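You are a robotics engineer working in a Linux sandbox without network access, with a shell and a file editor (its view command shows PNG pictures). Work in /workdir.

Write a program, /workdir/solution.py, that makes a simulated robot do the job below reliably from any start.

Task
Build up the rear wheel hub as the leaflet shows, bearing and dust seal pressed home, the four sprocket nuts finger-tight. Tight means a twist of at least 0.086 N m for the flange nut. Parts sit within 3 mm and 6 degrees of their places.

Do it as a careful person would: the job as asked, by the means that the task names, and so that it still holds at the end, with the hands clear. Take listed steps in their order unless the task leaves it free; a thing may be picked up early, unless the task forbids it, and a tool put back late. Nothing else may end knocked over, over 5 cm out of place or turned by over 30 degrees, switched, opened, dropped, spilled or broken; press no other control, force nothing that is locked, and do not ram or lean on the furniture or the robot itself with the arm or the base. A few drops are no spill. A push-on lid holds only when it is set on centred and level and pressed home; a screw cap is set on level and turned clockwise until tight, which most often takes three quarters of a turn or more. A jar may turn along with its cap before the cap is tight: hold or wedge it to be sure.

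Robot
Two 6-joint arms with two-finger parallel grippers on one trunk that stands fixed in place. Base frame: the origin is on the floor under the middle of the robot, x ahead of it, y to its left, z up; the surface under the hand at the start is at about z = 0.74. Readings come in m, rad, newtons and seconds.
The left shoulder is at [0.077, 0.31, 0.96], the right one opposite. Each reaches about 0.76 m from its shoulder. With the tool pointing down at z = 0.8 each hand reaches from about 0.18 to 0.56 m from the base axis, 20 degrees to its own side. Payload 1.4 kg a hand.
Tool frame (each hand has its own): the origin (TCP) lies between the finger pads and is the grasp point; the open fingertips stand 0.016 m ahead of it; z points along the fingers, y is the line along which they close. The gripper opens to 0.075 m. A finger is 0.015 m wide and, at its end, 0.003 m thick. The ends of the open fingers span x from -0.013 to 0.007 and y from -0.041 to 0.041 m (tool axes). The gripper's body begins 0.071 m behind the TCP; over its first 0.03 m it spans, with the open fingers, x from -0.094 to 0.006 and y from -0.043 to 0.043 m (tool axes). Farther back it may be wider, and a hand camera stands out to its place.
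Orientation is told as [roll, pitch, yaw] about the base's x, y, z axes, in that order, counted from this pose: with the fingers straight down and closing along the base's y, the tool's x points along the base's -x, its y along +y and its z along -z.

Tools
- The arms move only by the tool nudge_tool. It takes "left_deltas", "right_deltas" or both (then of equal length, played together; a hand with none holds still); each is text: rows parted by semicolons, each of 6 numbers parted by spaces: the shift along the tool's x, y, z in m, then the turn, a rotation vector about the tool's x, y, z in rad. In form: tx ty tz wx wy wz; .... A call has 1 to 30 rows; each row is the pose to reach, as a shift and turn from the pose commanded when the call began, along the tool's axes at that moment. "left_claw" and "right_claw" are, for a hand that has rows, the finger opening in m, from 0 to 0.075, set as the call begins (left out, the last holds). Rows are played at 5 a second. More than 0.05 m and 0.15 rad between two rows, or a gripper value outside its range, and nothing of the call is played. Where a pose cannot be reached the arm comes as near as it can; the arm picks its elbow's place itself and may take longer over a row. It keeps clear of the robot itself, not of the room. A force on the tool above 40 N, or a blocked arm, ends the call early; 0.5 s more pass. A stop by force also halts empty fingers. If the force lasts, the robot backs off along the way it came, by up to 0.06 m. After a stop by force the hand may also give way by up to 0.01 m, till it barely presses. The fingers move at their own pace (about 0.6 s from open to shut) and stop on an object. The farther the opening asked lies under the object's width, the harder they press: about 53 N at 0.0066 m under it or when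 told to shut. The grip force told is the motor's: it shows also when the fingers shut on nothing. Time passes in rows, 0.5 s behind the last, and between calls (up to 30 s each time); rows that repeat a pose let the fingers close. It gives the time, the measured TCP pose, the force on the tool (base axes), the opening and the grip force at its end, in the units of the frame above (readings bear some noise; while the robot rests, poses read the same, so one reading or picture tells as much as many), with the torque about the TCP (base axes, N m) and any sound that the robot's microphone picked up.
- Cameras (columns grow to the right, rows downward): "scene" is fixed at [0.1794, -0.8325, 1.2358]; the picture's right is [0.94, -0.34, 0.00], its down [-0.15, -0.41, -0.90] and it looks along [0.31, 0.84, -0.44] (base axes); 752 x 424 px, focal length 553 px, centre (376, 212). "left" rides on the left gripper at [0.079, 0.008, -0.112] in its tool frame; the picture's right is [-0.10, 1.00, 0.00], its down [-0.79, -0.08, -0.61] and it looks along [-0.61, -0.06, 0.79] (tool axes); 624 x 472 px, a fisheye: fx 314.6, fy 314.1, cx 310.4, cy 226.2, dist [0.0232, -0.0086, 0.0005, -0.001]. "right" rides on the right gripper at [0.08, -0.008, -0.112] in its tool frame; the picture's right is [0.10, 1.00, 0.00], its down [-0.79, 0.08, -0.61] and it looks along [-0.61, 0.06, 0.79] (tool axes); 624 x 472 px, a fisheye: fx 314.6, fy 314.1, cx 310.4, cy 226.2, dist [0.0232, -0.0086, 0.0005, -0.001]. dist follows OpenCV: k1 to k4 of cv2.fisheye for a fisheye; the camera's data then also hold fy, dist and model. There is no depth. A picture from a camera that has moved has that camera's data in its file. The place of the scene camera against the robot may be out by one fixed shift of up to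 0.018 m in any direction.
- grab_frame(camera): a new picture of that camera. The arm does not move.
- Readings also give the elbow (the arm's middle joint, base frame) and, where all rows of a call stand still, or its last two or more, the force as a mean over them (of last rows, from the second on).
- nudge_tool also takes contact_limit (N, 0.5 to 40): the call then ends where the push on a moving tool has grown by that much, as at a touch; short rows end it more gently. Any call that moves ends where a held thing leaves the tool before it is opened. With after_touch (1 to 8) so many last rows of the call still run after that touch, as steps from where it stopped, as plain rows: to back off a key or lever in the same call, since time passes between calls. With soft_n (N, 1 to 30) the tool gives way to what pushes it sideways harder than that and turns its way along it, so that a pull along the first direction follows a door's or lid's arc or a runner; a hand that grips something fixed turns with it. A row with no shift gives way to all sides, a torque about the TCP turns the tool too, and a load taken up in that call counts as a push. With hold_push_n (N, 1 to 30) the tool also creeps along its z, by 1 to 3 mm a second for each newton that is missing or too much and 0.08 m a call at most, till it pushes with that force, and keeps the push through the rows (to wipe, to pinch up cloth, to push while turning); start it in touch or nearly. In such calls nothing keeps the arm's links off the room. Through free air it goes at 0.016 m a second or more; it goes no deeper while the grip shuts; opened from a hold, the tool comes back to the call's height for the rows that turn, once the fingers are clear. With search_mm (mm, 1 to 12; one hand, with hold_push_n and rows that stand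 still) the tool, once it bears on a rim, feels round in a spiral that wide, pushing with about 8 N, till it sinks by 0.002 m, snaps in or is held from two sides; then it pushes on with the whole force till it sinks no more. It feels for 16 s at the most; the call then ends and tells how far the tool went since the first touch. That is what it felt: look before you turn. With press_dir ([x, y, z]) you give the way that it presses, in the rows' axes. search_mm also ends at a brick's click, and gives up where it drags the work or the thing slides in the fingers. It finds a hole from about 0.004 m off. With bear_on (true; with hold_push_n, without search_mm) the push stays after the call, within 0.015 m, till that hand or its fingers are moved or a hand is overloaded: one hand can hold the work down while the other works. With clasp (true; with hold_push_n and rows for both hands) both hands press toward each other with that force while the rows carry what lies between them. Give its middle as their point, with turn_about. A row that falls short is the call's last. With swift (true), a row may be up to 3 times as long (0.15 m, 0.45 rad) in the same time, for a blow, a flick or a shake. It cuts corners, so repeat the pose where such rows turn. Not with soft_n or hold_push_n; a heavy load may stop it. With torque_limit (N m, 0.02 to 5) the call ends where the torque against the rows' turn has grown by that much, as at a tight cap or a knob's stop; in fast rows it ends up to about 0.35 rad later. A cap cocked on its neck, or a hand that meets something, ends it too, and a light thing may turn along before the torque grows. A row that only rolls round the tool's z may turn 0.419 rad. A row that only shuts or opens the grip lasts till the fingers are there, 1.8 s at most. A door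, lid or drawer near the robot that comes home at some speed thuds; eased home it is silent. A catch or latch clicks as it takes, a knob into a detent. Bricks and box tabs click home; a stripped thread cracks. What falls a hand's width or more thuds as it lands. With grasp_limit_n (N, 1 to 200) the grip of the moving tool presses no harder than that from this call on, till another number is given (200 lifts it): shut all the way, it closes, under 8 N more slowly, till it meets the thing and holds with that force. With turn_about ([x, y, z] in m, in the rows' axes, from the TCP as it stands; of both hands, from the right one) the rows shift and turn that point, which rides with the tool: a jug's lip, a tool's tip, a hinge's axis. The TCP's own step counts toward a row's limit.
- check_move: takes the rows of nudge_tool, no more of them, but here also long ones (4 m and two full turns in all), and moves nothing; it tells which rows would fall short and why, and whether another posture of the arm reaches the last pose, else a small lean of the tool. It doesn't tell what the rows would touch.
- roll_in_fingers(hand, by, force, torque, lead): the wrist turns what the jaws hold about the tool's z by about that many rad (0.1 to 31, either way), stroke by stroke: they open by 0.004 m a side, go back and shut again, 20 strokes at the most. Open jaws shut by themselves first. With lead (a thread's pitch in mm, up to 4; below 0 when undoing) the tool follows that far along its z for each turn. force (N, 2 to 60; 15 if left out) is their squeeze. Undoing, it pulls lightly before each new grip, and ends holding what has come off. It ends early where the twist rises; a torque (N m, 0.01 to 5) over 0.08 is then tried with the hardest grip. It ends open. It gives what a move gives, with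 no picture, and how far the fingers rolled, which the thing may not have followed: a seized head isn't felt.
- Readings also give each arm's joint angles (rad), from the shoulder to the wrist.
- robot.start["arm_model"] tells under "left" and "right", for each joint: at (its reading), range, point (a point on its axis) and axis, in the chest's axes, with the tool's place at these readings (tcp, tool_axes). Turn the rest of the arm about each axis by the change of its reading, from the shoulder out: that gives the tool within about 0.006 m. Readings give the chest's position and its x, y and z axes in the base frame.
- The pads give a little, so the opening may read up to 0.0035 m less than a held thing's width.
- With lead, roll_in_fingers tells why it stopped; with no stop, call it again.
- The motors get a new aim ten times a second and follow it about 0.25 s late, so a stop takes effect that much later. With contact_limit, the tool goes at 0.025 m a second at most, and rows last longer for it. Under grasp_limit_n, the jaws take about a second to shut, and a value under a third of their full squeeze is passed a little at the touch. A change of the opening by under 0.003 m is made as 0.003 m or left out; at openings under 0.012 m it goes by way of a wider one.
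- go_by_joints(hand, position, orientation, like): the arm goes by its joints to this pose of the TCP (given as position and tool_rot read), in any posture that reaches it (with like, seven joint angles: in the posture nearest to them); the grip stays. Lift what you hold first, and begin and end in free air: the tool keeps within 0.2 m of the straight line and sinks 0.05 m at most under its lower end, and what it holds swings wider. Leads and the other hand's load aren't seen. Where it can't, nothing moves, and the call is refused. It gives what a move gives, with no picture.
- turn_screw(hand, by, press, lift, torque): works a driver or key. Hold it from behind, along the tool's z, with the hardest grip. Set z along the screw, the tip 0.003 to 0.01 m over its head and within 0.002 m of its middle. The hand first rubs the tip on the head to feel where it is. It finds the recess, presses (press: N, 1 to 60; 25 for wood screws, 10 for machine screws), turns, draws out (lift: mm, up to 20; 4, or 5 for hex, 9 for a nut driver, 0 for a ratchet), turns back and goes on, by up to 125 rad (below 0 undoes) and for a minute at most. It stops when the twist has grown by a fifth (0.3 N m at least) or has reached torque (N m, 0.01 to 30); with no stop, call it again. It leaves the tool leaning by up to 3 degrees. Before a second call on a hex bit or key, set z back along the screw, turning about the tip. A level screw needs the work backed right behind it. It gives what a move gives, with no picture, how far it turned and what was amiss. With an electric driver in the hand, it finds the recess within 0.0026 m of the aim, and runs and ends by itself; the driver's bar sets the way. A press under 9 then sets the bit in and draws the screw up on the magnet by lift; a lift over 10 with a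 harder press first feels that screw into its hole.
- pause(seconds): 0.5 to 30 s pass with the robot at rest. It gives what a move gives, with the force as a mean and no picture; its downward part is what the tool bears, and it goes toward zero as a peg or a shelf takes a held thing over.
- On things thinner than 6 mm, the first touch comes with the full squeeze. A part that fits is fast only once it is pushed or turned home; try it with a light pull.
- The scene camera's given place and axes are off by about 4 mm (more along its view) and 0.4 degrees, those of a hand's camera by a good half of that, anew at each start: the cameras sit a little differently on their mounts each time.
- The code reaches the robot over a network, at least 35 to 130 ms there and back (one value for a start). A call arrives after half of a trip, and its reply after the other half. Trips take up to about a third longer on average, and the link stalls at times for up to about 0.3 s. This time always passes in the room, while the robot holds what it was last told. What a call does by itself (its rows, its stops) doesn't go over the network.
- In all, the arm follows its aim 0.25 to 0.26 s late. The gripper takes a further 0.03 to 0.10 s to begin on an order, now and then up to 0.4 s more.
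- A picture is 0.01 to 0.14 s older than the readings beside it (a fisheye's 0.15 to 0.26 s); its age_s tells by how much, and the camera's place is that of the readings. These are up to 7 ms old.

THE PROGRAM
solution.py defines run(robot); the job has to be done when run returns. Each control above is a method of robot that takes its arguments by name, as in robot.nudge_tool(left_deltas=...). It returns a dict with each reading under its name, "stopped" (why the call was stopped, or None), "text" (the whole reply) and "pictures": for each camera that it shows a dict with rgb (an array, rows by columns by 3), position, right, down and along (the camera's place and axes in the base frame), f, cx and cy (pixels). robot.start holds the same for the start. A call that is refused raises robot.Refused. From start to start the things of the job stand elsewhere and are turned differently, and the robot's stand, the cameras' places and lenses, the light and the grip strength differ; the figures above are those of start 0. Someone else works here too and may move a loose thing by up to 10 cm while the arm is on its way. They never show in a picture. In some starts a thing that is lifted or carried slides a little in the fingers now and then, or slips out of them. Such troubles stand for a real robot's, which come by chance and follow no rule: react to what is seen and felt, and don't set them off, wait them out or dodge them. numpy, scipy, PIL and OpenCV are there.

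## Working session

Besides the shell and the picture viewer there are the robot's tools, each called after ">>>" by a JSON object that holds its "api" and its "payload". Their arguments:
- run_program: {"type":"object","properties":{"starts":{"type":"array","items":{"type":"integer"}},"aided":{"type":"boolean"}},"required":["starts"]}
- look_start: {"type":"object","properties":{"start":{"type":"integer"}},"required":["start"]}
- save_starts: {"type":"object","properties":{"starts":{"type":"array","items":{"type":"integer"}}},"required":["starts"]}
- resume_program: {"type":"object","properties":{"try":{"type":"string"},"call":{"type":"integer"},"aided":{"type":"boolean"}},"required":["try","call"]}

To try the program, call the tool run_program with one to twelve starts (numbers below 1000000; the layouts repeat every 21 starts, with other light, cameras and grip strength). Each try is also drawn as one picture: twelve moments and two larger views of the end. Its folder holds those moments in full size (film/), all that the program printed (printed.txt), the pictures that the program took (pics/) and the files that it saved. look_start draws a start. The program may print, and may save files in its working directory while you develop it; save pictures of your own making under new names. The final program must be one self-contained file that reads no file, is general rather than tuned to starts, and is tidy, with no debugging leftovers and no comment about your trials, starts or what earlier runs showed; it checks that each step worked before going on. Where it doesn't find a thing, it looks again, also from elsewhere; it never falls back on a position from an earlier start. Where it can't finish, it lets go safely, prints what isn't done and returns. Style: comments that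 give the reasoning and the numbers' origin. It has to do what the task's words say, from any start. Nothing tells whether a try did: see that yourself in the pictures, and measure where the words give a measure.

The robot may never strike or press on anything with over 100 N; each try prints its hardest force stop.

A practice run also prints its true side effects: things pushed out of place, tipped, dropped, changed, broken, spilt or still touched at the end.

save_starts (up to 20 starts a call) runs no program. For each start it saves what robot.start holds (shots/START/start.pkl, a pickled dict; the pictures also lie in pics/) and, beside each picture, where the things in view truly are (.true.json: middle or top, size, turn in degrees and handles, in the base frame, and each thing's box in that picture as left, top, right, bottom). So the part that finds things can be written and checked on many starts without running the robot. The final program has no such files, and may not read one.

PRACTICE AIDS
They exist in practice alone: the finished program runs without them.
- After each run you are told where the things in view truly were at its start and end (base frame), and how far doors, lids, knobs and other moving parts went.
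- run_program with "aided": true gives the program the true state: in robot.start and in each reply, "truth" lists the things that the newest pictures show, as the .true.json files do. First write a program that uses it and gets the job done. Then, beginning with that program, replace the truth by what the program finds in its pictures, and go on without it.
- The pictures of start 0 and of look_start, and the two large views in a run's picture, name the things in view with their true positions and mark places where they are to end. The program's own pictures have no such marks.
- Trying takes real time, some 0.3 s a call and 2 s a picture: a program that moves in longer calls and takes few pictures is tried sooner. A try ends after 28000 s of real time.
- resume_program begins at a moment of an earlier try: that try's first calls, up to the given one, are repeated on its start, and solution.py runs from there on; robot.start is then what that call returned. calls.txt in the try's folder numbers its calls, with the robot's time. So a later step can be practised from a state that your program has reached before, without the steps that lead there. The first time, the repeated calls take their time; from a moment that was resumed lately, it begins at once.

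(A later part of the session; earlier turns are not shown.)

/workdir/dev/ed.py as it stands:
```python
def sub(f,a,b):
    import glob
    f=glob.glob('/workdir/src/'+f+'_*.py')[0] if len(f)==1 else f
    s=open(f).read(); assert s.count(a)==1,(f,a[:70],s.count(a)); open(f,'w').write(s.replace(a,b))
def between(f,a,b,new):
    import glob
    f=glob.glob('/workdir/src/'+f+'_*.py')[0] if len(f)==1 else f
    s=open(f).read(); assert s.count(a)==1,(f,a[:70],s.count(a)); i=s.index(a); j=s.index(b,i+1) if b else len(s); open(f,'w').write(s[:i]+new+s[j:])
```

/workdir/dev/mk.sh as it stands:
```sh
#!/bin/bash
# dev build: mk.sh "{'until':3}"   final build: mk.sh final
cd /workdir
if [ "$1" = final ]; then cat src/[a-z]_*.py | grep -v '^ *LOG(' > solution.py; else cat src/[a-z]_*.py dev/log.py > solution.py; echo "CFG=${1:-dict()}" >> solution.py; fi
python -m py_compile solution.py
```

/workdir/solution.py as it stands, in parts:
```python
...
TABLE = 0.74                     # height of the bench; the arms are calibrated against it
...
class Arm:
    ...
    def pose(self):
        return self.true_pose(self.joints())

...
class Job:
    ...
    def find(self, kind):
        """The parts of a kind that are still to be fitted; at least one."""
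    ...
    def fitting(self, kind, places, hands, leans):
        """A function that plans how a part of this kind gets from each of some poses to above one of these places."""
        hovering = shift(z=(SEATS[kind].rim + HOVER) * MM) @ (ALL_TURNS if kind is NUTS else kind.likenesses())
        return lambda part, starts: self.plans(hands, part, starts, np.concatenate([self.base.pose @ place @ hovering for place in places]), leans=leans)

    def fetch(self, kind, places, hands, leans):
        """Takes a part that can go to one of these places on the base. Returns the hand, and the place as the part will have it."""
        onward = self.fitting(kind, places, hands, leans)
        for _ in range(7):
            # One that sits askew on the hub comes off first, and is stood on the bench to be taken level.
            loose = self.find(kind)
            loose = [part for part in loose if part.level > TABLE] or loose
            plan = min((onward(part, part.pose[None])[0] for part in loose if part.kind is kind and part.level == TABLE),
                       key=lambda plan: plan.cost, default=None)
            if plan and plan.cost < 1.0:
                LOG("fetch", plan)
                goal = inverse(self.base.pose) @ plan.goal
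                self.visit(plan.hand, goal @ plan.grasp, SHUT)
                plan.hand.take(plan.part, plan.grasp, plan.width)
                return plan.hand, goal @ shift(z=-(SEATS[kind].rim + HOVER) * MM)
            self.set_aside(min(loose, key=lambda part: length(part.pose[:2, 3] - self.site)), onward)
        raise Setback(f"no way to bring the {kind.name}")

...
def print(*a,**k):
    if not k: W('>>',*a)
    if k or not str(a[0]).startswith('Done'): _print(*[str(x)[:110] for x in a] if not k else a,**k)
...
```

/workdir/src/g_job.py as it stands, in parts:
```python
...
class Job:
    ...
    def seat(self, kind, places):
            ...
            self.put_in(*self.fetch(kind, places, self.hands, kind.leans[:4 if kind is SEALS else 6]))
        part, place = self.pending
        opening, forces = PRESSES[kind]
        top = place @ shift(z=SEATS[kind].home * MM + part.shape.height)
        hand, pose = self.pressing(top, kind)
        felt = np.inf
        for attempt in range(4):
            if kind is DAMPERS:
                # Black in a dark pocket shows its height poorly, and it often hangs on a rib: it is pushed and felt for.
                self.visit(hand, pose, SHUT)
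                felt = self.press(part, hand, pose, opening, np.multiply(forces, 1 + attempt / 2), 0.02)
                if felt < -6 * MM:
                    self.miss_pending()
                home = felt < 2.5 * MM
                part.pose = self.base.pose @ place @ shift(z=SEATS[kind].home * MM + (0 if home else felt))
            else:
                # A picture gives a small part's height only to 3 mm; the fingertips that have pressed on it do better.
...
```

```bash
cd /workdir; cat > /tmp/e3.py <<'E'
exec(open('/workdir/dev/ed.py').read())
sub('g','''            onward = self.fitting(kind, places, hands, leans)
            # One that sits askew on the hub comes off first, and is stood on the bench to be taken level.
            loose = self.find(kind)
            loose = [part for part in loose if part.level > TABLE] or loose
            plan = min((onward(part, part.pose[None])[0]
                        for part in loose if part.kind is kind and part.level == TABLE),
                       key=lambda plan: plan.cost, default=None)
''','''            # One that sits askew on the hub comes off first, and is stood on the bench to be taken level.
            loose, onward = self.find(kind), self.fitting(kind, places, hands, leans)
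            loose = [part for part in loose if part.level > TABLE] or loose
            plans = [onward(part, part.pose[None])[0] for part in loose if part.kind is kind and part.level == TABLE]
            plan = min(plans, key=lambda plan: plan.cost, default=None)
''')
sub('g','''# Black in a dark pocket shows its height poorly, and it often hangs on a rib: it is pushed and felt for.''','''# Black in a dark pocket shows its height poorly, and it may hang on a rib: it is pushed and felt for.''')
E
python /tmp/e3.py; cat > dev/lint.py <<'E'
import ast,builtins,symtable,collections,re
src=open('/workdir/solution.py').read(); T=ast.parse(src); st=symtable.symtable(src,'s','exec')
G={s.get_name() for s in st.get_symbols() if s.is_assigned() or s.is_imported() or s.is_namespace()}
def walk(t,path=''):
    for s in t.get_symbols():
        if s.is_global() and s.is_referenced() and s.get_name() not in G and not hasattr(builtins,s.get_name()): print('UNDEFINED',path,s.get_name())
    for c in t.get_children(): walk(c,path+'.'+c.get_name())
walk(st)
loads=collections.Counter([n.id for n in ast.walk(T) if isinstance(n,ast.Name) and isinstance(n.ctx,ast.Load)]+[n.attr for n in ast.walk(T) if isinstance(n,ast.Attribute) and isinstance(n.ctx,ast.Load)])
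print('unused globals',[g for g in G if not loads[g]])
print('unused defs',[n.name for n in ast.walk(T) if isinstance(n,ast.FunctionDef) and not loads[n.name] and not n.name.startswith('__')])
print('unused attrs',{n.attr for n in ast.walk(T) if isinstance(n,ast.Attribute) and isinstance(n.ctx,ast.Store) and not loads[n.attr]})
for f in ast.walk(T):
    if isinstance(f,ast.FunctionDef):
        L={n.id for n in ast.walk(f) if isinstance(n,ast.Name) and isinstance(n.ctx,ast.Load)}
        S={n.id for n in ast.walk(f) if isinstance(n,ast.Name) and isinstance(n.ctx,ast.Store)}|{a.arg for a in f.args.args}
        u=S-L-{'_','self'}
        if u: print('unused local',f.name,u)
print('long',[i+1 for i,l in enumerate(src.split('\n')) if len(l)>120],'lines',src.count('\n'))
E
dev/mk.sh final; python dev/lint.py; grep -n -i 'trial\|\brun \|start [0-9]\|layout\|practice\|truth\|LOG' solution.py | head; cat dev/dryall.sh
```

```text
unused globals ['_']
unused defs []
unused attrs set()
long [] lines 2269
67:    run = end - start
113:    start, run = np.array(start, float), np.subtract(end, start)
115:    return np.c_[start + run * (np.arange(count)[:, None] + 0.5) / count, np.tile(run / count, (count, 1))]
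292:    """How many edges run together at each point of one, as the circles on a face do that is seen edge-on."""
344:        """Masks of the materials. Tones are logarithms counted from the bench's wood, which cancels light and cast."""
345:        red, green, blue = np.moveaxis(np.log(self.image + 4), -1, 0)
1120:            paper = cv2.morphologyEx(paper, operation, disc(radius))
1317:        run = joints - self.solve(moved(pose, run_up))
1319:        self.move(self.rows_to(aim - run, 0.02) + [aim - run * left for left in (1, 0.65, 0.35, 0.15, 0, 0)])
1454:        run = offset(start, goal) * [1, 1, 0, 0, 0, 1]
cd /workdir/dev; seq 0 19 | OMP_NUM_THREADS=1 xargs -P 2 -n 1 python dry.py > /tmp/dry.txt 2>&1; sort -n /tmp/dry.txt | grep -E '!!|HIT|\(no|Error' | cut -c1-700; sort -n /tmp/dry.txt | awk '{n=gsub(/>>/,""); printf "%s:%d ", $1, n}'
```

```bash
cd /workdir; bash dev/dryall.sh; echo; dev/mk.sh "dict(until=5)"
```

```text
3 10s rows 3616 site[ .46 -.18] c8.2 from[.65 .05] >>car.r(.0,.4) ==hub.l(.7,.8) >>tub.l(.0,.7) tub.r(.0,.0) bea.r(.4,.5) >>dam.r(.7,2.2) dam.r(.0,.1) >>dam.l(.4,2.3) dam.r(.0,.4) >>dam.l(.4,2.4) dam.r(.0,.4) >>dam.l(.8,3.5) dam.r(.0,.6) car.r(.0,.1) ==spr.r(.6,2.4) spr.r(.0,.3) nut.r(.0,.1) nut.r(.0,.4) nut.r(.0,.5) HIT-2 HIT-2 HIT-3 raked HIT-3 raked >>nut.l(.7,1.4) nut.r(.0,.1) >>sea.l(.0,1.1) sea.r(.0,.4) >>col.l(.9,1.5) col.r(.0,.0)
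13 9s rows 3438 site[ .46 -.2 ] c9.4 from[.67 .03] >>nut.r(.1,.3) >>car.r(.0,.5) ==hub.l(.8,.9) tub.r(.0,.2) >>bea.l(.0,1.0) bea.r(.0,.0) >>dam.l(.0,2.1) dam.r(.4,.4) >>dam.l(.8,2.7) dam.r(.4,.4) >>dam.l(.0,2.1) dam.r(.4,.5) HIT-0 HIT-0 HIT-3 raked >>dam.l(.8,3.5) dam.r(.4,.5) car.r(.0,.1) ==spr.r(.7,2.1) spr.r(.0,.3) nut.r(.0,.1) nut.r(.0,.1) nut.r(.0,.1) nut.r(.0,.5) sea.r(.0,.4) >>col.l(.4,.8) col.r(.0,.0)
if:0 if:0 /workdir/dev/dry.py:31::0 /workdir/dev/dry.py:31::0 0:4 1:2 2:6 3:9 4:5 5:6 6:7 7:3 8:3 9:3 10:3 11:4 12:4 13:8 14:4 15:1 16:4 17:4 18:4 19:4 
```

>>> {"api": "run_program", "payload": {"starts": [168], "aided": true}}

```text
start 168: the program ran to its end; ended at 396 s after 234 calls; force stops 0; side effects: none; picture: runs/063_start168/film.png
truly, at the start (base frame, m): rear wheel hub middle [0.508, -0.075, 0.771], turned -90.0 degrees; black distance tube middle [0.596, 0.18, 0.757], turned 103.0 degrees; rubber damper middle [0.36, -0.022, 0.751], turned 45.0 degrees; rubber damper middle [0.44, 0.304, 0.751], turned -37.0 degrees; rubber damper middle [0.587, 0.267, 0.751], turned -96.0 degrees; rubber damper middle [0.492, 0.192, 0.751], turned 77.0 degrees; sprocket carrier middle [0.383, -0.255, 0.761], turned -160.0 degrees; chain sprocket middle [0.574, -0.279, 0.752], turned -68.0 degrees; silver axle collar middle [0.619, -0.077, 0.751], turned 1.0 degrees; wheel bearing middle [0.407, 0.089, 0.746], turned 108.0 degrees; green dust seal middle [0.534, 0.118, 0.744], turned -27.0 degrees; flange nut middle [0.623, -0.032, 0.746], turned 98.0 degrees; flange nut middle [0.401, -0.134, 0.746], turned 1.0 degrees; flange nut middle [0.663, -0.137, 0.746], turned 136.0 degrees; flange nut middle [0.443, -0.374, 0.746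], turned -75.0 degrees
truly, at the end (base frame, m): rear wheel hub middle [0.363, -0.018, 0.771], turned -92.0 degrees; black distance tube middle [0.363, -0.018, 0.772], turned 68.0 degrees; rubber damper middle [0.399, 0.415, 0.751], turned 120.0 degrees; rubber damper middle [0.44, 0.304, 0.751], turned -37.0 degrees; rubber damper middle [0.587, 0.267, 0.751], turned -96.0 degrees; rubber damper middle [0.391, 0.007, 0.789], turned 43.0 degrees; sprocket carrier middle [0.383, -0.255, 0.761], turned -160.0 degrees; chain sprocket middle [0.574, -0.279, 0.752], turned -68.0 degrees; silver axle collar middle [0.619, -0.077, 0.751], turned 1.0 degrees; wheel bearing middle [0.363, -0.018, 0.796], turned 40.0 degrees; green dust seal middle [0.534, 0.118, 0.744], turned -27.0 degrees; flange nut middle [0.623, -0.032, 0.746], turned 98.0 degrees; flange nut middle [0.401, -0.134, 0.746], turned 1.0 degrees; flange nut middle [0.663, -0.137, 0.746], turned 136.0 degrees; flange nut middle [0.443, -0.374, 0.746], turned -75.0 degrees
ALL DONE t=396
```

```bash
cd /workdir; dev/mk.sh "dict()"
```

```text
(no output)
```

>>> {"api": "run_program", "payload": {"starts": [169,170,171,174,176,178,181,182,184,186,187,189], "aided": true}}

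```text
start 169: the program ran to its end; ended at 1957 s after 951 calls; force stops 1, the hardest at 40 N; side effects: none; picture: runs/064_start169/film.png
truly, at the start (base frame, m): rear wheel hub middle [0.521, 0.033, 0.771], turned -78.0 degrees; black distance tube middle [0.593, 0.425, 0.757], turned -112.0 degrees; rubber damper middle [0.681, 0.281, 0.751], turned 113.0 degrees; rubber damper middle [0.461, 0.378, 0.751], turned -100.0 degrees; rubber damper middle [0.574, 0.218, 0.751], turned -31.0 degrees; rubber damper middle [0.379, 0.303, 0.751], turned 126.0 degrees; sprocket carrier middle [0.553, -0.446, 0.761], turned -38.0 degrees; chain sprocket middle [0.572, -0.225, 0.752], turned -65.0 degrees; wheel bearing middle [0.345, -0.14, 0.746], turned 74.0 degrees; green dust seal middle [0.385, 0.142, 0.744], turned -129.0 degrees; flange nut middle [0.422, -0.252, 0.746], turned -15.0 degrees; flange nut middle [0.411, -0.344, 0.746], turned -28.0 degrees; flange nut middle [0.393, -0.145, 0.746], turned 106.0 degrees; flange nut middle [0.367, -0.293, 0.746], turned 66.0 degrees
truly, at the end (base frame, m): rear wheel hub middle [0.388, -0.026, 0.771], turned -80.0 degrees; sprocket carrier middle [0.388, -0.025, 0.806], turned 9.0 degrees; chain sprocket middle [0.388, -0.024, 0.813], turned -81.0 degrees; silver axle collar middle [0.387, -0.025, 0.826], turned -13.0 degrees; green dust seal middle [0.388, -0.025, 0.819], turned -133.0 degrees; flange nut middle [0.352, 0.001, 0.822], turned 67.0 degrees; flange nut middle [0.424, -0.051, 0.822], turned 56.0 degrees; flange nut middle [0.362, -0.061, 0.822], turned 179.0 degrees; flange nut middle [0.414, 0.012, 0.822], turned -178.0 degrees
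Setback: the damper isn't where it was
ALL DONE t=1956

start 170: the program ran to its end; ended at 2271 s after 1093 calls; force stops 0; side effects: none; picture: runs/064_start170/film.png
truly, at the start (base frame, m): rear wheel hub middle [0.55, -0.037, 0.771], turned 75.0 degrees; black distance tube middle [0.425, -0.118, 0.757], turned -39.0 degrees; rubber damper middle [0.539, 0.142, 0.751], turned -64.0 degrees; rubber damper middle [0.408, 0.24, 0.751], turned -116.0 degrees; rubber damper middle [0.71, 0.139, 0.751], turned -166.0 degrees; rubber damper middle [0.612, 0.241, 0.751], turned 137.0 degrees; sprocket carrier middle [0.484, -0.26, 0.761], turned -86.0 degrees; chain sprocket middle [0.654, -0.28, 0.752], turned -77.0 degrees; silver axle collar middle [0.623, 0.109, 0.751], turned 10.0 degrees; wheel bearing middle [0.434, 0.122, 0.746], turned 176.0 degrees; green dust seal middle [0.399, -0.036, 0.744], turned 143.0 degrees; flange nut middle [0.703, -0.476, 0.746], turned -3.0 degrees; flange nut middle [0.505, -0.432, 0.746], turned 85.0 degrees; flange nut middle [0.49, -0.533, 0.746], turned 161.0 degrees; flange nut middle [0.391, -0.178, 0.746], turned 130.0 degrees
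truly, at the end (base frame, m): rear wheel hub middle [0.416, -0.075, 0.771], turned 76.0 degrees; sprocket carrier middle [0.416, -0.075, 0.806], turned -15.0 degrees; chain sprocket middle [0.416, -0.075, 0.813], turned -105.0 degrees; silver axle collar middle [0.415, -0.075, 0.826], turned 51.0 degrees; green dust seal middle [0.416, -0.075, 0.819], turned 138.0 degrees; flange nut middle [0.455, -0.052, 0.822], turned 112.0 degrees; flange nut middle [0.393, -0.036, 0.822], turned -180.0 degrees; flange nut middle [0.438, -0.114, 0.822], turned -19.0 degrees; flange nut middle [0.377, -0.097, 0.822], turned -67.0 degrees
ALL DONE t=2271

start 171: the program ran to its end; ended at 2329 s after 1164 calls; force stops 0; side effects: none; picture: runs/064_start171/film.png
truly, at the start (base frame, m): rear wheel hub middle [0.648, 0.052, 0.771], turned -172.0 degrees; black distance tube middle [0.511, 0.258, 0.757], turned 60.0 degrees; rubber damper middle [0.687, 0.421, 0.751], turned 26.0 degrees; rubber damper middle [0.513, 0.17, 0.751], turned 8.0 degrees; rubber damper middle [0.606, 0.227, 0.751], turned -144.0 degrees; rubber damper middle [0.556, 0.368, 0.751], turned 145.0 degrees; sprocket carrier middle [0.468, -0.155, 0.761], turned 86.0 degrees; chain sprocket middle [0.663, -0.239, 0.75], turned -74.0 degrees; silver axle collar middle [0.743, 0.25, 0.751], turned 21.0 degrees; wheel bearing middle [0.475, 0.077, 0.746], turned -12.0 degrees; green dust seal middle [0.441, 0.205, 0.744], turned 75.0 degrees; flange nut middle [0.528, -0.248, 0.746], turned 128.0 degrees; flange nut middle [0.464, 0.018, 0.746], turned -167.0 degrees; flange nut middle [0.762, 0.066, 0.746], turned 103.0 degrees; flange nut middle [0.535, -0.349, 0.746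], turned -96.0 degrees
truly, at the end (base frame, m): rear wheel hub middle [0.459, -0.176, 0.771], turned -173.0 degrees; sprocket carrier middle [0.46, -0.176, 0.806], turned 6.0 degrees; chain sprocket middle [0.461, -0.176, 0.813], turned -174.0 degrees; silver axle collar middle [0.459, -0.176, 0.826], turned -61.0 degrees; green dust seal middle [0.46, -0.176, 0.819], turned -121.0 degrees; flange nut middle [0.425, -0.147, 0.822], turned -138.0 degrees; flange nut middle [0.432, -0.211, 0.822], turned -25.0 degrees; flange nut middle [0.495, -0.204, 0.822], turned 32.0 degrees; flange nut middle [0.488, -0.141, 0.822], turned -84.0 degrees
Setback: the carrier slipped out of the fingers
Setback: the nut has to be taken another way
Setback: the collar has to be taken another way
Setback: the collar has to be taken another way
ALL DONE t=2328

start 174: the program ran to its end; ended at 2222 s after 1125 calls; force stops 0; side effects: none; picture: runs/064_start174/film.png
truly, at the start (base frame, m): rear wheel hub middle [0.583, -0.114, 0.771], turned -94.0 degrees; black distance tube middle [0.366, -0.111, 0.757], turned 47.0 degrees; rubber damper middle [0.45, -0.005, 0.751], turned -163.0 degrees; rubber damper middle [0.428, 0.191, 0.751], turned -27.0 degrees; rubber damper middle [0.565, 0.26, 0.751], turned -85.0 degrees; rubber damper middle [0.668, 0.102, 0.751], turned -152.0 degrees; sprocket carrier middle [0.414, -0.286, 0.761], turned -80.0 degrees; chain sprocket middle [0.653, -0.325, 0.752], turned -70.0 degrees; silver axle collar middle [0.578, 0.096, 0.751], turned -24.0 degrees; wheel bearing middle [0.404, -0.175, 0.746], turned 101.0 degrees; green dust seal middle [0.548, -0.311, 0.744], turned -120.0 degrees; flange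 nut middle [0.482, -0.427, 0.746], turned -109.0 degrees; flange nut middle [0.402, -0.561, 0.746], turned 136.0 degrees; flange nut middle [0.657, -0.467, 0.746], turned -170.0 degrees; flange nut middle [0.434, -0.389, 0.746], turned 2.0 degrees
truly, at the end (base frame, m): rear wheel hub middle [0.415, -0.129, 0.771], turned -96.0 degrees; sprocket carrier middle [0.416, -0.129, 0.806], turned -98.0 degrees; chain sprocket middle [0.416, -0.129, 0.813], turned 83.0 degrees; silver axle collar middle [0.416, -0.129, 0.826], turned -98.0 degrees; green dust seal middle [0.416, -0.129, 0.819], turned -158.0 degrees; flange nut middle [0.38, -0.157, 0.822], turned -86.0 degrees; flange nut middle [0.443, -0.165, 0.822], turned -142.0 degrees; flange nut middle [0.451, -0.102, 0.822], turned -76.0 degrees; flange nut middle [0.388, -0.093, 0.822], turned 108.0 degrees
Setback: the tube slipped out of the fingers
Setback: the grip on the tube is 18.7 mm wide
ALL DONE t=2222

start 176: the program ran to its end; ended at 986 s after 632 calls; force stops 0; side effects: rh sprocket is still touched; picture: runs/064_start176/film.png
truly, at the start (base frame, m): rear wheel hub middle [0.408, 0.049, 0.771], turned 76.0 degrees; black distance tube middle [0.423, 0.185, 0.757], turned 95.0 degrees; rubber damper middle [0.599, 0.015, 0.751], turned 154.0 degrees; rubber damper middle [0.515, 0.296, 0.751], turned -38.0 degrees; rubber damper middle [0.401, 0.263, 0.751], turned -138.0 degrees; rubber damper middle [0.432, 0.401, 0.751], turned 84.0 degrees; sprocket carrier middle [0.405, -0.147, 0.761], turned -116.0 degrees; chain sprocket middle [0.607, -0.18, 0.752], turned -76.0 degrees; silver axle collar middle [0.609, 0.217, 0.751], turned -43.0 degrees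; wheel bearing middle [0.339, 0.361, 0.746], turned 94.0 degrees; green dust seal middle [0.559, 0.115, 0.744], turned -140.0 degrees; flange nut middle [0.581, -0.308, 0.746], turned 69.0 degrees; flange nut middle [0.337, -0.383, 0.746], turned 22.0 degrees; flange nut middle [0.529, 0.03, 0.746], turned -83.0 degrees; flange nut middle [0.515, -0.316, 0.746], turned -1.0 degrees
truly, at the end (base frame, m): rear wheel hub middle [0.373, -0.043, 0.771], turned 76.0 degrees; black distance tube middle [0.373, -0.043, 0.772], turned 94.0 degrees; rubber damper middle [0.391, -0.076, 0.789], turned -59.0 degrees; rubber damper middle [0.341, -0.062, 0.789], turned -150.0 degrees; rubber damper middle [0.353, -0.011, 0.789], turned 121.0 degrees; sprocket carrier middle [0.372, -0.044, 0.806], turned -104.0 degrees; chain sprocket middle [0.261, 0.022, 0.854], turned -40.0 degrees; silver axle collar middle [0.609, 0.217, 0.751], turned -43.0 degrees; wheel bearing middle [0.373, -0.043, 0.796], turned -158.0 degrees; green dust seal middle [0.559, 0.115, 0.744], turned -140.0 degrees; flange nut middle [0.581, -0.308, 0.746], turned 69.0 degrees; flange nut middle [0.337, -0.383, 0.746], turned 22.0 degrees; flange nut middle [0.529, 0.03, 0.746], turned -83.0 degrees; flange nut middle [0.515, -0.316, 0.746], turned -1.0 degrees
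Setback: the bearing slipped out of the fingers
Setback: the sprocket doesn't go in
Setback: the hand doesn't reach that far
Setback: the hand doesn't reach that far
Setback: the hand doesn't reach that far
Setback: the hand doesn't reach that far
Setback: the hand doesn't reach that far
Setback: the hand doesn't reach that far
Setback: the hand doesn't reach that far
Setback: the hand doesn't reach that far
Setback: the hand doesn't reach that far
Setback: the hand doesn't reach that far
Setback: the hand doesn't reach that far
Setback: the hand doesn't reach that far
Setback: the hand doesn't reach that far
Setback: the hand doesn't reach that far
Setback: the hand doesn't reach that far
Setback: the hand doesn't reach that far
Setback: the hand doesn't reach that far
Setback: the hand doesn't reach that far
Setback: the hand doesn't reach that far
Setback: the hand doesn't reach that far
Setback: the hand doesn't reach that far
Setback: the hand doesn't reach that far
Setback: the hand doesn't reach that far
Not done: sprocket t=986

start 178: the program ran to its end; ended at 3943 s after 1913 calls; force stops 0; side effects: none; picture: runs/064_start178/film.png
truly, at the start (base frame, m): rear wheel hub middle [0.542, -0.06, 0.771], turned 41.0 degrees; black distance tube middle [0.428, 0.109, 0.757], turned 77.0 degrees; rubber damper middle [0.546, 0.214, 0.751], turned 106.0 degrees; rubber damper middle [0.36, 0.316, 0.751], turned -164.0 degrees; rubber damper middle [0.497, 0.113, 0.751], turned 130.0 degrees; rubber damper middle [0.653, 0.266, 0.751], turned -169.0 degrees; sprocket carrier middle [0.399, -0.262, 0.761], turned 166.0 degrees; chain sprocket middle [0.598, -0.271, 0.752], turned -70.0 degrees; silver axle collar middle [0.375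, 0.135, 0.751], turned 44.0 degrees; wheel bearing middle [0.367, -0.127, 0.746], turned -58.0 degrees; green dust seal middle [0.517, 0.334, 0.744], turned -63.0 degrees; flange nut middle [0.447, -0.473, 0.746], turned 53.0 degrees; flange nut middle [0.494, -0.415, 0.746], turned 69.0 degrees; flange nut middle [0.364, 0.005, 0.746], turned -97.0 degrees; flange nut middle [0.569, -0.47, 0.746], turned -3.0 degrees
truly, at the end (base frame, m): rear wheel hub middle [0.37, -0.036, 0.771], turned 40.0 degrees; sprocket carrier middle [0.369, -0.035, 0.806], turned -140.0 degrees; chain sprocket middle [0.369, -0.034, 0.813], turned -140.0 degrees; silver axle collar middle [0.37, -0.035, 0.826], turned 101.0 degrees; green dust seal middle [0.369, -0.035, 0.819], turned -78.0 degrees; flange nut middle [0.325, -0.031, 0.822], turned -174.0 degrees; flange nut middle [0.414, -0.039, 0.822], turned 176.0 degrees; flange nut middle [0.365, -0.08, 0.822], turned -65.0 degrees; flange nut middle [0.373, 0.01, 0.822], turned 63.0 degrees
Setback: the bearing slipped out of the fingers
Setback: the nut isn't in its place
Setback: no nut lies on the bench
Setback: the nut isn't where it was
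Setback: no nut lies on the bench
Setback: the nut isn't where it was
Setback: no nut lies on the bench
Setback: the nut isn't in its place
Setback: no nut lies on the bench
Setback: no nut lies on the bench
Setback: the nut isn't where it was
Setback: no nut lies on the bench
Setback: the seal doesn't go in
ALL DONE t=3943

start 181: the program ran to its end; ended at 2241 s after 1090 calls; force stops 0; side effects: none; picture: runs/064_start181/film.png
truly, at the start (base frame, m): rear wheel hub middle [0.671, 0.026, 0.771], turned -178.0 degrees; black distance tube middle [0.447, 0.062, 0.757], turned -25.0 degrees; rubber damper middle [0.539, 0.187, 0.751], turned -172.0 degrees; rubber damper middle [0.477, 0.268, 0.751], turned -82.0 degrees; rubber damper middle [0.693, 0.194, 0.751], turned 100.0 degrees; rubber damper middle [0.756, 0.315, 0.751], turned -160.0 degrees; sprocket carrier middle [0.525, -0.174, 0.761], turned -87.0 degrees; chain sprocket middle [0.703, -0.175, 0.752], turned -70.0 degrees; silver axle collar middle [0.615, 0.317, 0.751], turned 51.0 degrees; wheel bearing middle [0.448, 0.116, 0.746], turned 55.0 degrees; green dust seal middle [0.498, 0.009, 0.744], turned 0.0 degrees; flange nut middle [0.459, -0.065, 0.746], turned -103.0 degrees; flange nut middle [0.455, -0.309, 0.746], turned 27.0 degrees; flange nut middle [0.498, -0.077, 0.746], turned -84.0 degrees; flange nut middle [0.525, -0.32, 0.746], turned -148.0 degrees
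truly, at the end (base frame, m): rear wheel hub middle [0.461, -0.165, 0.771], turned -173.0 degrees; sprocket carrier middle [0.461, -0.164, 0.806], turned -83.0 degrees; chain sprocket middle [0.46, -0.163, 0.813], turned 7.0 degrees; silver axle collar middle [0.461, -0.163, 0.826], turned -22.0 degrees; green dust seal middle [0.46, -0.164, 0.819], turned -114.0 degrees; flange nut middle [0.496, -0.192, 0.822], turned -146.0 degrees; flange nut middle [0.488, -0.128, 0.822], turned 99.0 degrees; flange nut middle [0.425, -0.136, 0.822], turned -20.0 degrees; flange nut middle [0.433, -0.199, 0.822], turned -87.0 degrees
Setback: the hub isn't where it was
Setback: the sprocket slipped out of the fingers
Setback: the nut isn't where it was
ALL DONE t=2241

start 182: the program ran to its end; ended at 2081 s after 975 calls; force stops 0; side effects: none; picture: runs/064_start182/film.png
truly, at the start (base frame, m): rear wheel hub middle [0.437, -0.022, 0.771], turned 85.0 degrees; black distance tube middle [0.658, -0.04, 0.757], turned 81.0 degrees; rubber damper middle [0.589, -0.012, 0.751], turned -77.0 degrees; rubber damper middle [0.363, 0.117, 0.751], turned 66.0 degrees; rubber damper middle [0.661, 0.222, 0.751], turned 94.0 degrees; rubber damper middle [0.377, 0.248, 0.751], turned -32.0 degrees; sprocket carrier middle [0.376, -0.305, 0.761], turned -176.0 degrees; chain sprocket middle [0.603, -0.275, 0.752], turned -70.0 degrees; silver axle collar middle [0.541, 0.221, 0.751], turned -49.0 degrees; wheel bearing middle [0.605, 0.095, 0.746], turned 173.0 degrees; green dust seal middle [0.526, 0.1, 0.744], turned -96.0 degrees; flange nut middle [0.41, -0.487, 0.746], turned 126.0 degrees; flange nut middle [0.556, -0.422, 0.746],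 turned -23.0 degrees; flange nut middle [0.467, -0.313, 0.746], turned 56.0 degrees; flange nut middle [0.457, -0.411, 0.746], turned 3.0 degrees
truly, at the end (base frame, m): rear wheel hub middle [0.374, -0.013, 0.771], turned 85.0 degrees; sprocket carrier middle [0.373, -0.013, 0.806], turned -96.0 degrees; chain sprocket middle [0.373, -0.013, 0.813], turned -96.0 degrees; silver axle collar middle [0.373, -0.012, 0.826], turned -65.0 degrees; green dust seal middle [0.373, -0.013, 0.819], turned -155.0 degrees; flange nut middle [0.345, 0.022, 0.822], turned -106.0 degrees; flange nut middle [0.408, 0.015, 0.822], turned 3.0 degrees; flange nut middle [0.339, -0.041, 0.822], turned -177.0 degrees; flange nut middle [0.402, -0.048, 0.822], turned 114.0 degrees
ALL DONE t=2081

start 184: the program ran to its end; ended at 2081 s after 950 calls; force stops 0; side effects: none; picture: runs/064_start184/film.png
truly, at the start (base frame, m): rear wheel hub middle [0.425, 0.011, 0.771], turned 167.0 degrees; black distance tube middle [0.333, 0.17, 0.757], turned -62.0 degrees; rubber damper middle [0.462, 0.2, 0.751], turned -113.0 degrees; rubber damper middle [0.698, 0.247, 0.751], turned -103.0 degrees; rubber damper middle [0.593, -0.018, 0.751], turned -162.0 degrees; rubber damper middle [0.573, 0.345, 0.751], turned -156.0 degrees; sprocket carrier middle [0.434, -0.245, 0.761], turned -90.0 degrees; chain sprocket middle [0.603, -0.275, 0.752], turned -70.0 degrees; silver axle collar middle [0.556, 0.232, 0.751], turned 3.0 degrees; wheel bearing middle [0.6, -0.132, 0.746], turned 169.0 degrees; green dust seal middle [0.568, 0.079, 0.744], turned -123.0 degrees; flange nut middle [0.33, -0.29, 0.746], turned -71.0 degrees; flange nut middle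 [0.406, -0.119, 0.746], turned 124.0 degrees; flange nut middle [0.502, -0.103, 0.746], turned 50.0 degrees; flange nut middle [0.469, -0.419, 0.746], turned 34.0 degrees
truly, at the end (base frame, m): rear wheel hub middle [0.362, -0.027, 0.771], turned 166.0 degrees; sprocket carrier middle [0.362, -0.026, 0.806], turned -15.0 degrees; chain sprocket middle [0.363, -0.026, 0.813], turned -105.0 degrees; silver axle collar middle [0.362, -0.026, 0.826], turned 138.0 degrees; green dust seal middle [0.362, -0.026, 0.819], turned -93.0 degrees; flange nut middle [0.385, -0.065, 0.822], turned -6.0 degrees; flange nut middle [0.401, -0.003, 0.822], turned -60.0 degrees; flange nut middle [0.324, -0.049, 0.822], turned -179.0 degrees; flange nut middle [0.34, 0.013, 0.822], turned 125.0 degrees
Setback: the damper has to be taken another way
ALL DONE t=2081

start 186: the program ran to its end; ended at 2322 s after 1109 calls; force stops 0; side effects: none; picture: runs/064_start186/film.png
truly, at the start (base frame, m): rear wheel hub middle [0.574, -0.022, 0.771], turned -168.0 degrees; black distance tube middle [0.541, 0.255, 0.757], turned 76.0 degrees; rubber damper middle [0.398, -0.134, 0.751], turned -115.0 degrees; rubber damper middle [0.369, 0.05, 0.751], turned -4.0 degrees; rubber damper middle [0.507, 0.354, 0.751], turned -157.0 degrees; rubber damper middle [0.483, 0.174, 0.751], turned 23.0 degrees; sprocket carrier middle [0.395, -0.271, 0.761], turned 95.0 degrees; chain sprocket middle [0.603, -0.275, 0.752], turned -70.0 degrees; silver axle collar middle [0.357, 0.229, 0.751], turned -76.0 degrees; wheel bearing middle [0.43, -0.016, 0.746], turned 52.0 degrees; green dust seal middle [0.608, 0.161, 0.744], turned -102.0 degrees; flange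 nut middle [0.381, -0.403, 0.746], turned -91.0 degrees; flange nut middle [0.449, -0.439, 0.746], turned 86.0 degrees; flange nut middle [0.622, -0.493, 0.746], turned -82.0 degrees; flange nut middle [0.524, -0.501, 0.746], turned -40.0 degrees
truly, at the end (base frame, m): rear wheel hub middle [0.367, -0.079, 0.771], turned -165.0 degrees; sprocket carrier middle [0.367, -0.077, 0.806], turned 105.0 degrees; chain sprocket middle [0.367, -0.077, 0.813], turned -165.0 degrees; silver axle collar middle [0.367, -0.077, 0.826], turned -14.0 degrees; green dust seal middle [0.367, -0.077, 0.819], turned -67.0 degrees; flange nut middle [0.39, -0.038, 0.822], turned 67.0 degrees; flange nut middle [0.344, -0.116, 0.822], turned -121.0 degrees; flange nut middle [0.406, -0.1, 0.822], turned 57.0 degrees; flange nut middle [0.328, -0.055, 0.822], turned 73.0 degrees
Setback: the nut isn't where it was
Setback: the grip on the nut is 16.1 mm wide
Setback: the grip on the nut is 16.1 mm wide
Setback: the grip on the nut is 16.1 mm wide
Setback: the grip on the nut is 16.1 mm wide
Setback: the grip on the nut is 16.1 mm wide
Setback: the grip on the nut is 16.1 mm wide
Setback: the grip on the nut is 16.1 mm wide
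Setback: the nut has to be taken another way
ALL DONE t=2322

start 187: the program ran to its end; ended at 2428 s after 1143 calls; force stops 0; side effects: none; picture: runs/064_start187/film.png
truly, at the start (base frame, m): rear wheel hub middle [0.407, -0.015, 0.771], turned 0.0 degrees; black distance tube middle [0.483, 0.24, 0.757], turned -138.0 degrees; rubber damper middle [0.397, 0.28, 0.751], turned -27.0 degrees; rubber damper middle [0.742, 0.262, 0.751], turned 23.0 degrees; rubber damper middle [0.539, 0.121, 0.751], turned 95.0 degrees; rubber damper middle [0.543, -0.009, 0.751], turned 16.0 degrees; sprocket carrier middle [0.417, -0.23, 0.761], turned -71.0 degrees; chain sprocket middle [0.603, -0.225, 0.752], turned -70.0 degrees; silver axle collar middle [0.608, 0.148, 0.751], turned 170.0 degrees; wheel bearing middle [0.433, 0.13, 0.746], turned 49.0 degrees; green dust seal middle [0.652, -0.018, 0.744], turned -64.0 degrees; flange nut middle [0.407, -0.356, 0.746], turned 151.0 degrees; flange nut middle [0.471, -0.443, 0.746], turned 110.0 degrees; flange nut middle [0.591, -0.387, 0.746], turned 75.0 degrees; flange nut middle [0.405, -0.43, 0.746], turned 59.0 degrees
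truly, at the end (base frame, m): rear wheel hub middle [0.373, -0.027, 0.771], turned -1.0 degrees; sprocket carrier middle [0.372, -0.027, 0.806], turned -92.0 degrees; chain sprocket middle [0.371, -0.027, 0.813], turned -92.0 degrees; silver axle collar middle [0.372, -0.027, 0.826], turned -170.0 degrees; green dust seal middle [0.372, -0.027, 0.819], turned -125.0 degrees; flange nut middle [0.402, -0.06, 0.822], turned -126.0 degrees; flange nut middle [0.339, -0.058, 0.822], turned -115.0 degrees; flange nut middle [0.405, 0.004, 0.822], turned 74.0 degrees; flange nut middle [0.341, 0.006, 0.822], turned -174.0 degrees
Setback: the hand doesn't reach that far
Setback: the hub isn't where it was
Setback: the hand doesn't reach that far
Setback: the grip on the damper is 30.1 mm wide
Setback: the carrier doesn't line up
ALL DONE t=2428

start 189: the program ran to its end; ended at 2240 s after 1055 calls; force stops 0; side effects: none; picture: runs/064_start189/film.png
truly, at the start (base frame, m): rear wheel hub middle [0.508, -0.075, 0.771], turned -90.0 degrees; black distance tube middle [0.596, 0.179, 0.757], turned 103.0 degrees; rubber damper middle [0.36, -0.022, 0.751], turned 45.0 degrees; rubber damper middle [0.44, 0.303, 0.751], turned -37.0 degrees; rubber damper middle [0.588, 0.266, 0.751], turned -96.0 degrees; rubber damper middle [0.492, 0.192, 0.751], turned 77.0 degrees; sprocket carrier middle [0.383, -0.255, 0.761], turned -160.0 degrees; chain sprocket middle [0.574, -0.279, 0.752], turned -68.0 degrees; silver axle collar middle [0.619, -0.077, 0.751], turned 1.0 degrees; wheel bearing middle [0.407, 0.089, 0.746], turned 108.0 degrees; green dust seal middle [0.534, 0.118, 0.744], turned -27.0 degrees; flange nut middle [0.623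, -0.032, 0.746], turned 98.0 degrees; flange nut middle [0.401, -0.134, 0.746], turned 1.0 degrees; flange nut middle [0.663, -0.138, 0.746], turned 136.0 degrees; flange nut middle [0.443, -0.374, 0.746], turned -75.0 degrees
truly, at the end (base frame, m): rear wheel hub middle [0.382, -0.031, 0.771], turned -92.0 degrees; sprocket carrier middle [0.381, -0.03, 0.806], turned 178.0 degrees; chain sprocket middle [0.38, -0.03, 0.813], turned -2.0 degrees; silver axle collar middle [0.38, -0.03, 0.826], turned 3.0 degrees; wheel bearing middle [0.382, -0.031, 0.796], turned 5.0 degrees; green dust seal middle [0.381, -0.03, 0.819], turned -84.0 degrees; flange nut middle [0.35, 0.003, 0.822], turned -173.0 degrees; flange nut middle [0.414, 0.001, 0.822], turned -179.0 degrees; flange nut middle [0.411, -0.063, 0.822], turned 172.0 degrees; flange nut middle [0.348, -0.06, 0.822], turned -2.0 degrees
Setback: the hub isn't where it was
Setback: the sprocket slipped out of the fingers
Setback: the sprocket slipped out of the fingers
ALL DONE t=2240
```

```bash
cd /workdir; awk '/Done: carrier/{f=1} f' runs/064_start176/log.txt | cut -c1-170 | head -70
```

```text
#478 t829 >> Done: carrier
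#478 t829 CHECKPOINT 9
#479 t832 fetch sprocket right lean 0.00 cost 0.46 [610.0 -179.8] -> [373.9 -45.0]
#490 t849 miss [-1.0 0.1 0.4 0.1 -0.2 0.0]
#492 t851 grip w48.2 m 0.28 off [-1.8 -0.1 -0.2 0.6 1.7 -0.3]
#496 t861   held m 0.76 slid [-0.9 1.8 1.8 0.7 1.9 -1.0]
#496 t861 gauge [0.3 -0.9 55.8 0.4 -1.1 -1.7] m 0.76 0.74 w48.2 TRUE-est [-0.7 1.6 -3.8] h13
#498 t863 gauge [0.4 1.7 43.3 -0.7 -0.2 0.1] m 0.74 0.67 w48.2 TRUE-est [-1.0 1.2 -3.3] h12
#500 t865 gauge [-1.0 -1.2 49.1 -0.6 -0.4 0.2] m 0.82 0.70 w48.2 TRUE-est [-0.8 0.4 -2.1] h10
#502 t868 gauge [0.9 -0.3 46.0 -0.1 0.1 0.2] m 0.85 0.70 w48.2 TRUE-est [-0.8 0.7 -2.0] h8
#504 t870 gauge [0.4 0.1 45.7 -0.0 -0.7 0.3] m 0.83 0.70 w48.2 TRUE-est [-0.9 1.3 -2.7] h9
#507 t873 gauge [0.2 0.1 40.2 -0.1 0.4 -0.3] m 0.81 0.70 w48.2 TRUE-est [-1.3 1.3 -1.2] h7
#509 t876 gauge [-0.7 -0.9 47.7 0.1 -0.2 0.5] m 0.85 0.73 w48.2 TRUE-est [-1.4 1.8 -2.6] h9
#511 t878 gauge [-0.6 0.5 46.5 0.2 -0.3 0.3] m 0.85 0.70 w48.2 TRUE-est [-0.6 2.1 -2.5] h8
#513 t880 gauge [-0.4 -0.5 46.4 -0.8 0.3 -0.2] m 0.84 0.72 w48.2 TRUE-est [-1.1 1.7 -2.4] h9
#516 t883 gauge [0.3 -0.2 40.1 0.2 0.6 -0.2] m 0.82 0.73 w48.2 TRUE-est [-1.1 1.0 -0.1] h6
#518 t886 gauge [-1.8 0.3 45.1 0.3 -0.3 -0.4] m 0.84 0.67 w48.2 TRUE-est [-0.2 0.9 -1.1] h8
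#520 t888 gauge [0.8 1.2 45.4 -0.1 0.2 0.2] m 0.85 0.72 w48.2 TRUE-est [-0.8 0.9 -1.4] h8
#522 t890 gauge [0.8 -0.5 47.9 -0.1 -0.3 -0.0] m 0.86 0.72 w48.2 TRUE-est [-0.9 1.2 -1.9] h9
#524 t893 gauge [0.8 0.6 46.5 -0.3 -0.1 -0.3] m 0.86 0.70 w48.2 TRUE-est [-0.7 1.2 -2.5] h9
#526 t895 gauge [-1.2 -0.2 50.0 -0.0 0.4 0.3] m 0.85 0.76 w48.2 TRUE-est [-1.0 1.3 -2.0] h8
#528 t897 gauge [1.1 -0.9 47.7 -0.2 -0.2 -0.3] m 0.85 0.74 w48.2 TRUE-est [-0.9 1.7 -2.7] h9
#530 t900 gauge [0.1 -0.9 47.9 -0.3 -0.1 0.0] m 0.84 0.72 w48.2 TRUE-est [-0.9 1.9 -1.9] h8
#533 t903 gauge [0.7 -1.5 41.4 0.2 0.9 0.1] m 0.83 0.77 w48.2 TRUE-est [-0.8 1.2 -0.5] h6
#535 t906 gauge [-1.0 -0.6 46.6 0.2 -0.4 -0.4] m 0.84 0.72 w48.2 TRUE-est [-1.3 2.2 -3.5] h10
#537 t908 gauge [-1.4 -0.5 45.5 -0.5 -0.2 0.2] m 0.85 0.69 w48.2 TRUE-est [-0.8 1.0 -2.4] h10
#539 t910 gauge [-0.6 0.3 45.5 0.1 -0.1 0.2] m 0.85 0.69 w48.2 TRUE-est [-1.7 1.8 -2.5] h9
#542 t913 gauge [-0.1 -0.1 41.9 -0.3 0.4 0.6] m 0.83 0.71 w48.2 TRUE-est [-0.6 0.7 -0.9] h7
#544 t916 gauge [-0.9 -1.1 43.4 0.5 -0.6 -0.4] m 0.83 0.69 w48.2 TRUE-est [-0.5 1.1 -1.4] h9
#546 t918 gauge [-0.3 0.1 48.0 -0.0 0.4 0.3] m 0.85 0.76 w48.2 TRUE-est [-0.9 1.3 -2.0] h8
#549 t921 gauge [0.1 -0.6 39.8 -0.5 0.7 0.0] m 0.84 0.69 w48.2 TRUE-est [-0.5 0.2 -0.8] h7
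#551 t924 gauge [-0.8 -1.0 48.4 -0.1 -0.2 0.1] m 0.84 0.72 w48.2 TRUE-est [-1.1 0.9 -1.4] h7
#553 t926 gauge [1.1 0.7 44.4 0.5 -0.4 0.7] m 0.83 0.69 w48.2 TRUE-est [-0.6 1.2 -1.4] h7
#555 t928 gauge [2.4 0.1 45.8 -0.2 0.1 -0.4] m 0.84 0.73 w48.2 TRUE-est [-0.7 1.1 -1.8] h8
#557 t931 gauge [-0.1 -1.1 48.6 -0.3 -0.0 -0.3] m 0.85 0.70 w48.2 TRUE-est [-0.2 0.7 -1.6] h8
#559 t933 gauge [0.3 0.5 47.3 0.1 0.3 0.4] m 0.84 0.75 w48.2 TRUE-est [-0.7 1.4 -1.3] h7
#562 t936 gauge [0.7 -1.0 41.7 0.5 0.5 0.4] m 0.83 0.76 w48.2 TRUE-est [-0.5 0.7 -0.7] h6
#562 t936 >> Setback: the sprocket doesn't go in
#565 t942   said: right hand out of reach, approached as far as the arm can: row 15 (row 15: joint 4, 6 at its end (1 is at the shoulder); short by 0.007 m and 0.07 rad)
#565 t942 >> Setback: the hand doesn't reach that far
#566 t943   said: right hand out of reach, approached as far as the arm can: row 1 (row 1: joint 4 at its end (1 is at the shoulder); short by 0.006 m and 0.035 rad)
#569 t947   said: right hand out of reach, approached as far as the arm can: row 1 (row 1: joint 6 at its end (1 is at the shoulder); short by 0.005 m and 0.017 rad)
#569 t947 >> Setback: the hand doesn't reach that far
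#569 t947 REFUSED go_by_joints it found no way there; nothing moved
#569 t947 REFUSED go_by_joints it found no way there; nothing moved
#570 t949 >> Setback: the hand doesn't reach that far
#570 t949 REFUSED go_by_joints it found no way there; nothing moved
#570 t949 REFUSED go_by_joints it found no way there; nothing moved
#571 t951 >> Setback: the hand doesn't reach that far
#571 t951 REFUSED go_by_joints it found no way there; nothing moved
#571 t951 REFUSED go_by_joints it found no way there; nothing moved
#572 t953 >> Setback: the hand doesn't reach that far
#572 t953 REFUSED go_by_joints it found no way there; nothing moved
#572 t953 REFUSED go_by_joints it found no way there; nothing moved
#573 t954 >> Setback: the hand doesn't reach that far
#573 t954 REFUSED go_by_joints it found no way there; nothing moved
#573 t954 REFUSED go_by_joints it found no way there; nothing moved
#574 t956 >> Setback: the hand doesn't reach that far
#574 t956 REFUSED go_by_joints it found no way there; nothing moved
#574 t956 REFUSED go_by_joints it found no way there; nothing moved
#575 t958 >> Setback: the hand doesn't reach that far
#575 t958 REFUSED go_by_joints it found no way there; nothing moved
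#575 t958 REFUSED go_by_joints it found no way there; nothing moved
#576 t960 >> Setback: the hand doesn't reach that far
#576 t960 REFUSED go_by_joints it found no way there; nothing moved
#576 t960 REFUSED go_by_joints it found no way there; nothing moved
#577 t962 >> Setback: the hand doesn't reach that far
#577 t962 REFUSED go_by_joints it found no way there; nothing moved
#577 t962 REFUSED go_by_joints it found no way there; nothing moved
#578 t964 >> Setback: the hand doesn't reach that far
```

```bash
cd /workdir; grep -n -B12 -A8 -m1 'grip on the nut' runs/064_start186/log.txt | cut -c1-170; echo; grep -n -B8 -A6 'grip on the tube' runs/064_start174/log.txt | cut -c1-170
```

```text
173-#442 t749 >> Done: sprocket
174-#442 t749 CHECKPOINT 10
175-#443 t752 fetch nut right lean 0.00 cost 0.09 [380.2 -404.7] -> [391.7 -43.2]
176-#450 t762 sight nut m 0.11 moved [0.0 0.0 -0.1 0.0 0.0 0.0] z -0.1
177-#450 t762 >> Setback: the nut isn't where it was
178-#454 t767 identify nut [397.5 -470.0] -> 0 [49. 17. 11.] [0.66, 0.53, 0.48] TRUE ('[-0.5 6.0 0.0]', 0, 'h12')
179-#454 t767 patch nut [397.5 -470.0] s 0.74 m 0.66
180-#454 t767 find nut [ 0.38  -0.405] []
181-#454 t767 fetch nut right lean 0.00 cost 0.08 [449.4 -440.9] -> [390.0 -41.7]
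182-#460 t780 identify nut [449.4 -440.9] -> 0 [62. 10. 12.] [0.66, 0.42, 0.47] TRUE ('[-0.4 1.9 -0.6]', 0, 'h12')
183-#464 t785 sight nut m 0.60 moved [-0.2 -0.1 0.8 0.0 0.0 -0.8] z 0.8
184-#464 t785 miss [0.3 -0.5 -0.2 0.0 -0.2 -0.8]
185:#465 t788 >> Setback: the grip on the nut is 16.1 mm wide
186-#470 t795 identify nut [450.0 -442.5] -> 0 [62. 27.  8.] [0.7, 0.51, 0.45] TRUE ('[-1.0 3.5 0.0]', 0, 'h12')
187-#470 t795 patch nut [450.0 -442.5] s 0.76 m 0.70
188-#470 t795 find nut [ 0.451 -0.442] []
189-#470 t795 fetch nut right lean 0.00 cost 0.09 [396.6 -468.6] -> [390.5 -42.3]
190-#477 t809 identify nut [396.6 -468.6] -> 0 [74. 26. -6.] [0.73, 0.49, 0.37] TRUE ('[0.4 4.6 -0.1]', 0, 'h12')
191-#479 t812 sight nut m 0.55 moved [0.4 0.5 0.6 0.0 0.0 1.9] z 0.6
192-#481 t814 miss [-0.5 -0.6 -0.2 0.0 -0.1 -1.4]
193-#482 t817 >> Setback: the grip on the nut is 16.1 mm wide

44-#138 t264 identify tube [452.5 -447.5] -> 1 [  1. 130.] [0.41, 0.85] TRUE ('[-11.5 -5.5 -4.0]', 90, 'h26')
45-#138 t264 patch tube [452.5 -447.5] s 0.66 m 0.85
46-#138 t264 flip tube right lean 0.91 cost 3.34 [457.3 -454.7] -> [468.1 -655.3]
47-#141 t270 identify tube [457.3 -454.7] -> 1 [-27. 126.] [0.31, 0.82] TRUE ('[-16.3 1.7 -4.2]', 90, 'h26')
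48-#141 t270 sight nut m 0.53 moved [3.8 0.3 -0.4 0.0 0.0 0.1] z -0.4
49-#141 t270 sight nut m 0.60 moved [3.0 0.1 0.4 0.0 0.0 -12.7] z 0.4
50-#141 t270 sight bearing m 0.67 moved [5.6 -5.0 0.8 0.0 0.0 0.2] z 0.8
51-#145 t274 miss [1.3 0.0 0.3 0.1 -0.2 -0.3]
52:#146 t278 >> Setback: the grip on the tube is 18.7 mm wide
53-#151 t285 sight nut m 0.77 moved [-3.8 -0.0 0.2 0.0 0.0 1.6] z 0.2
54-#151 t285 sight nut m 0.75 moved [-2.8 0.1 -0.0 0.0 0.0 6.1] z -0.0
55-#151 t285 identify tube [450.0 -452.5] -> 1 [-10.  75.] [0.35, 0.74] TRUE ('[-7.0 -2.5 -4.0]', 90, 'h26')
56-#151 t285 patch tube [450.0 -452.5] s 0.66 m 0.74
57-#151 t285 find tube [ 0.459 -0.456] []
58-#151 t285 flip tube right lean 0.84 cost 2.01 [458.9 -458.4] -> [468.1 -655.3]
```

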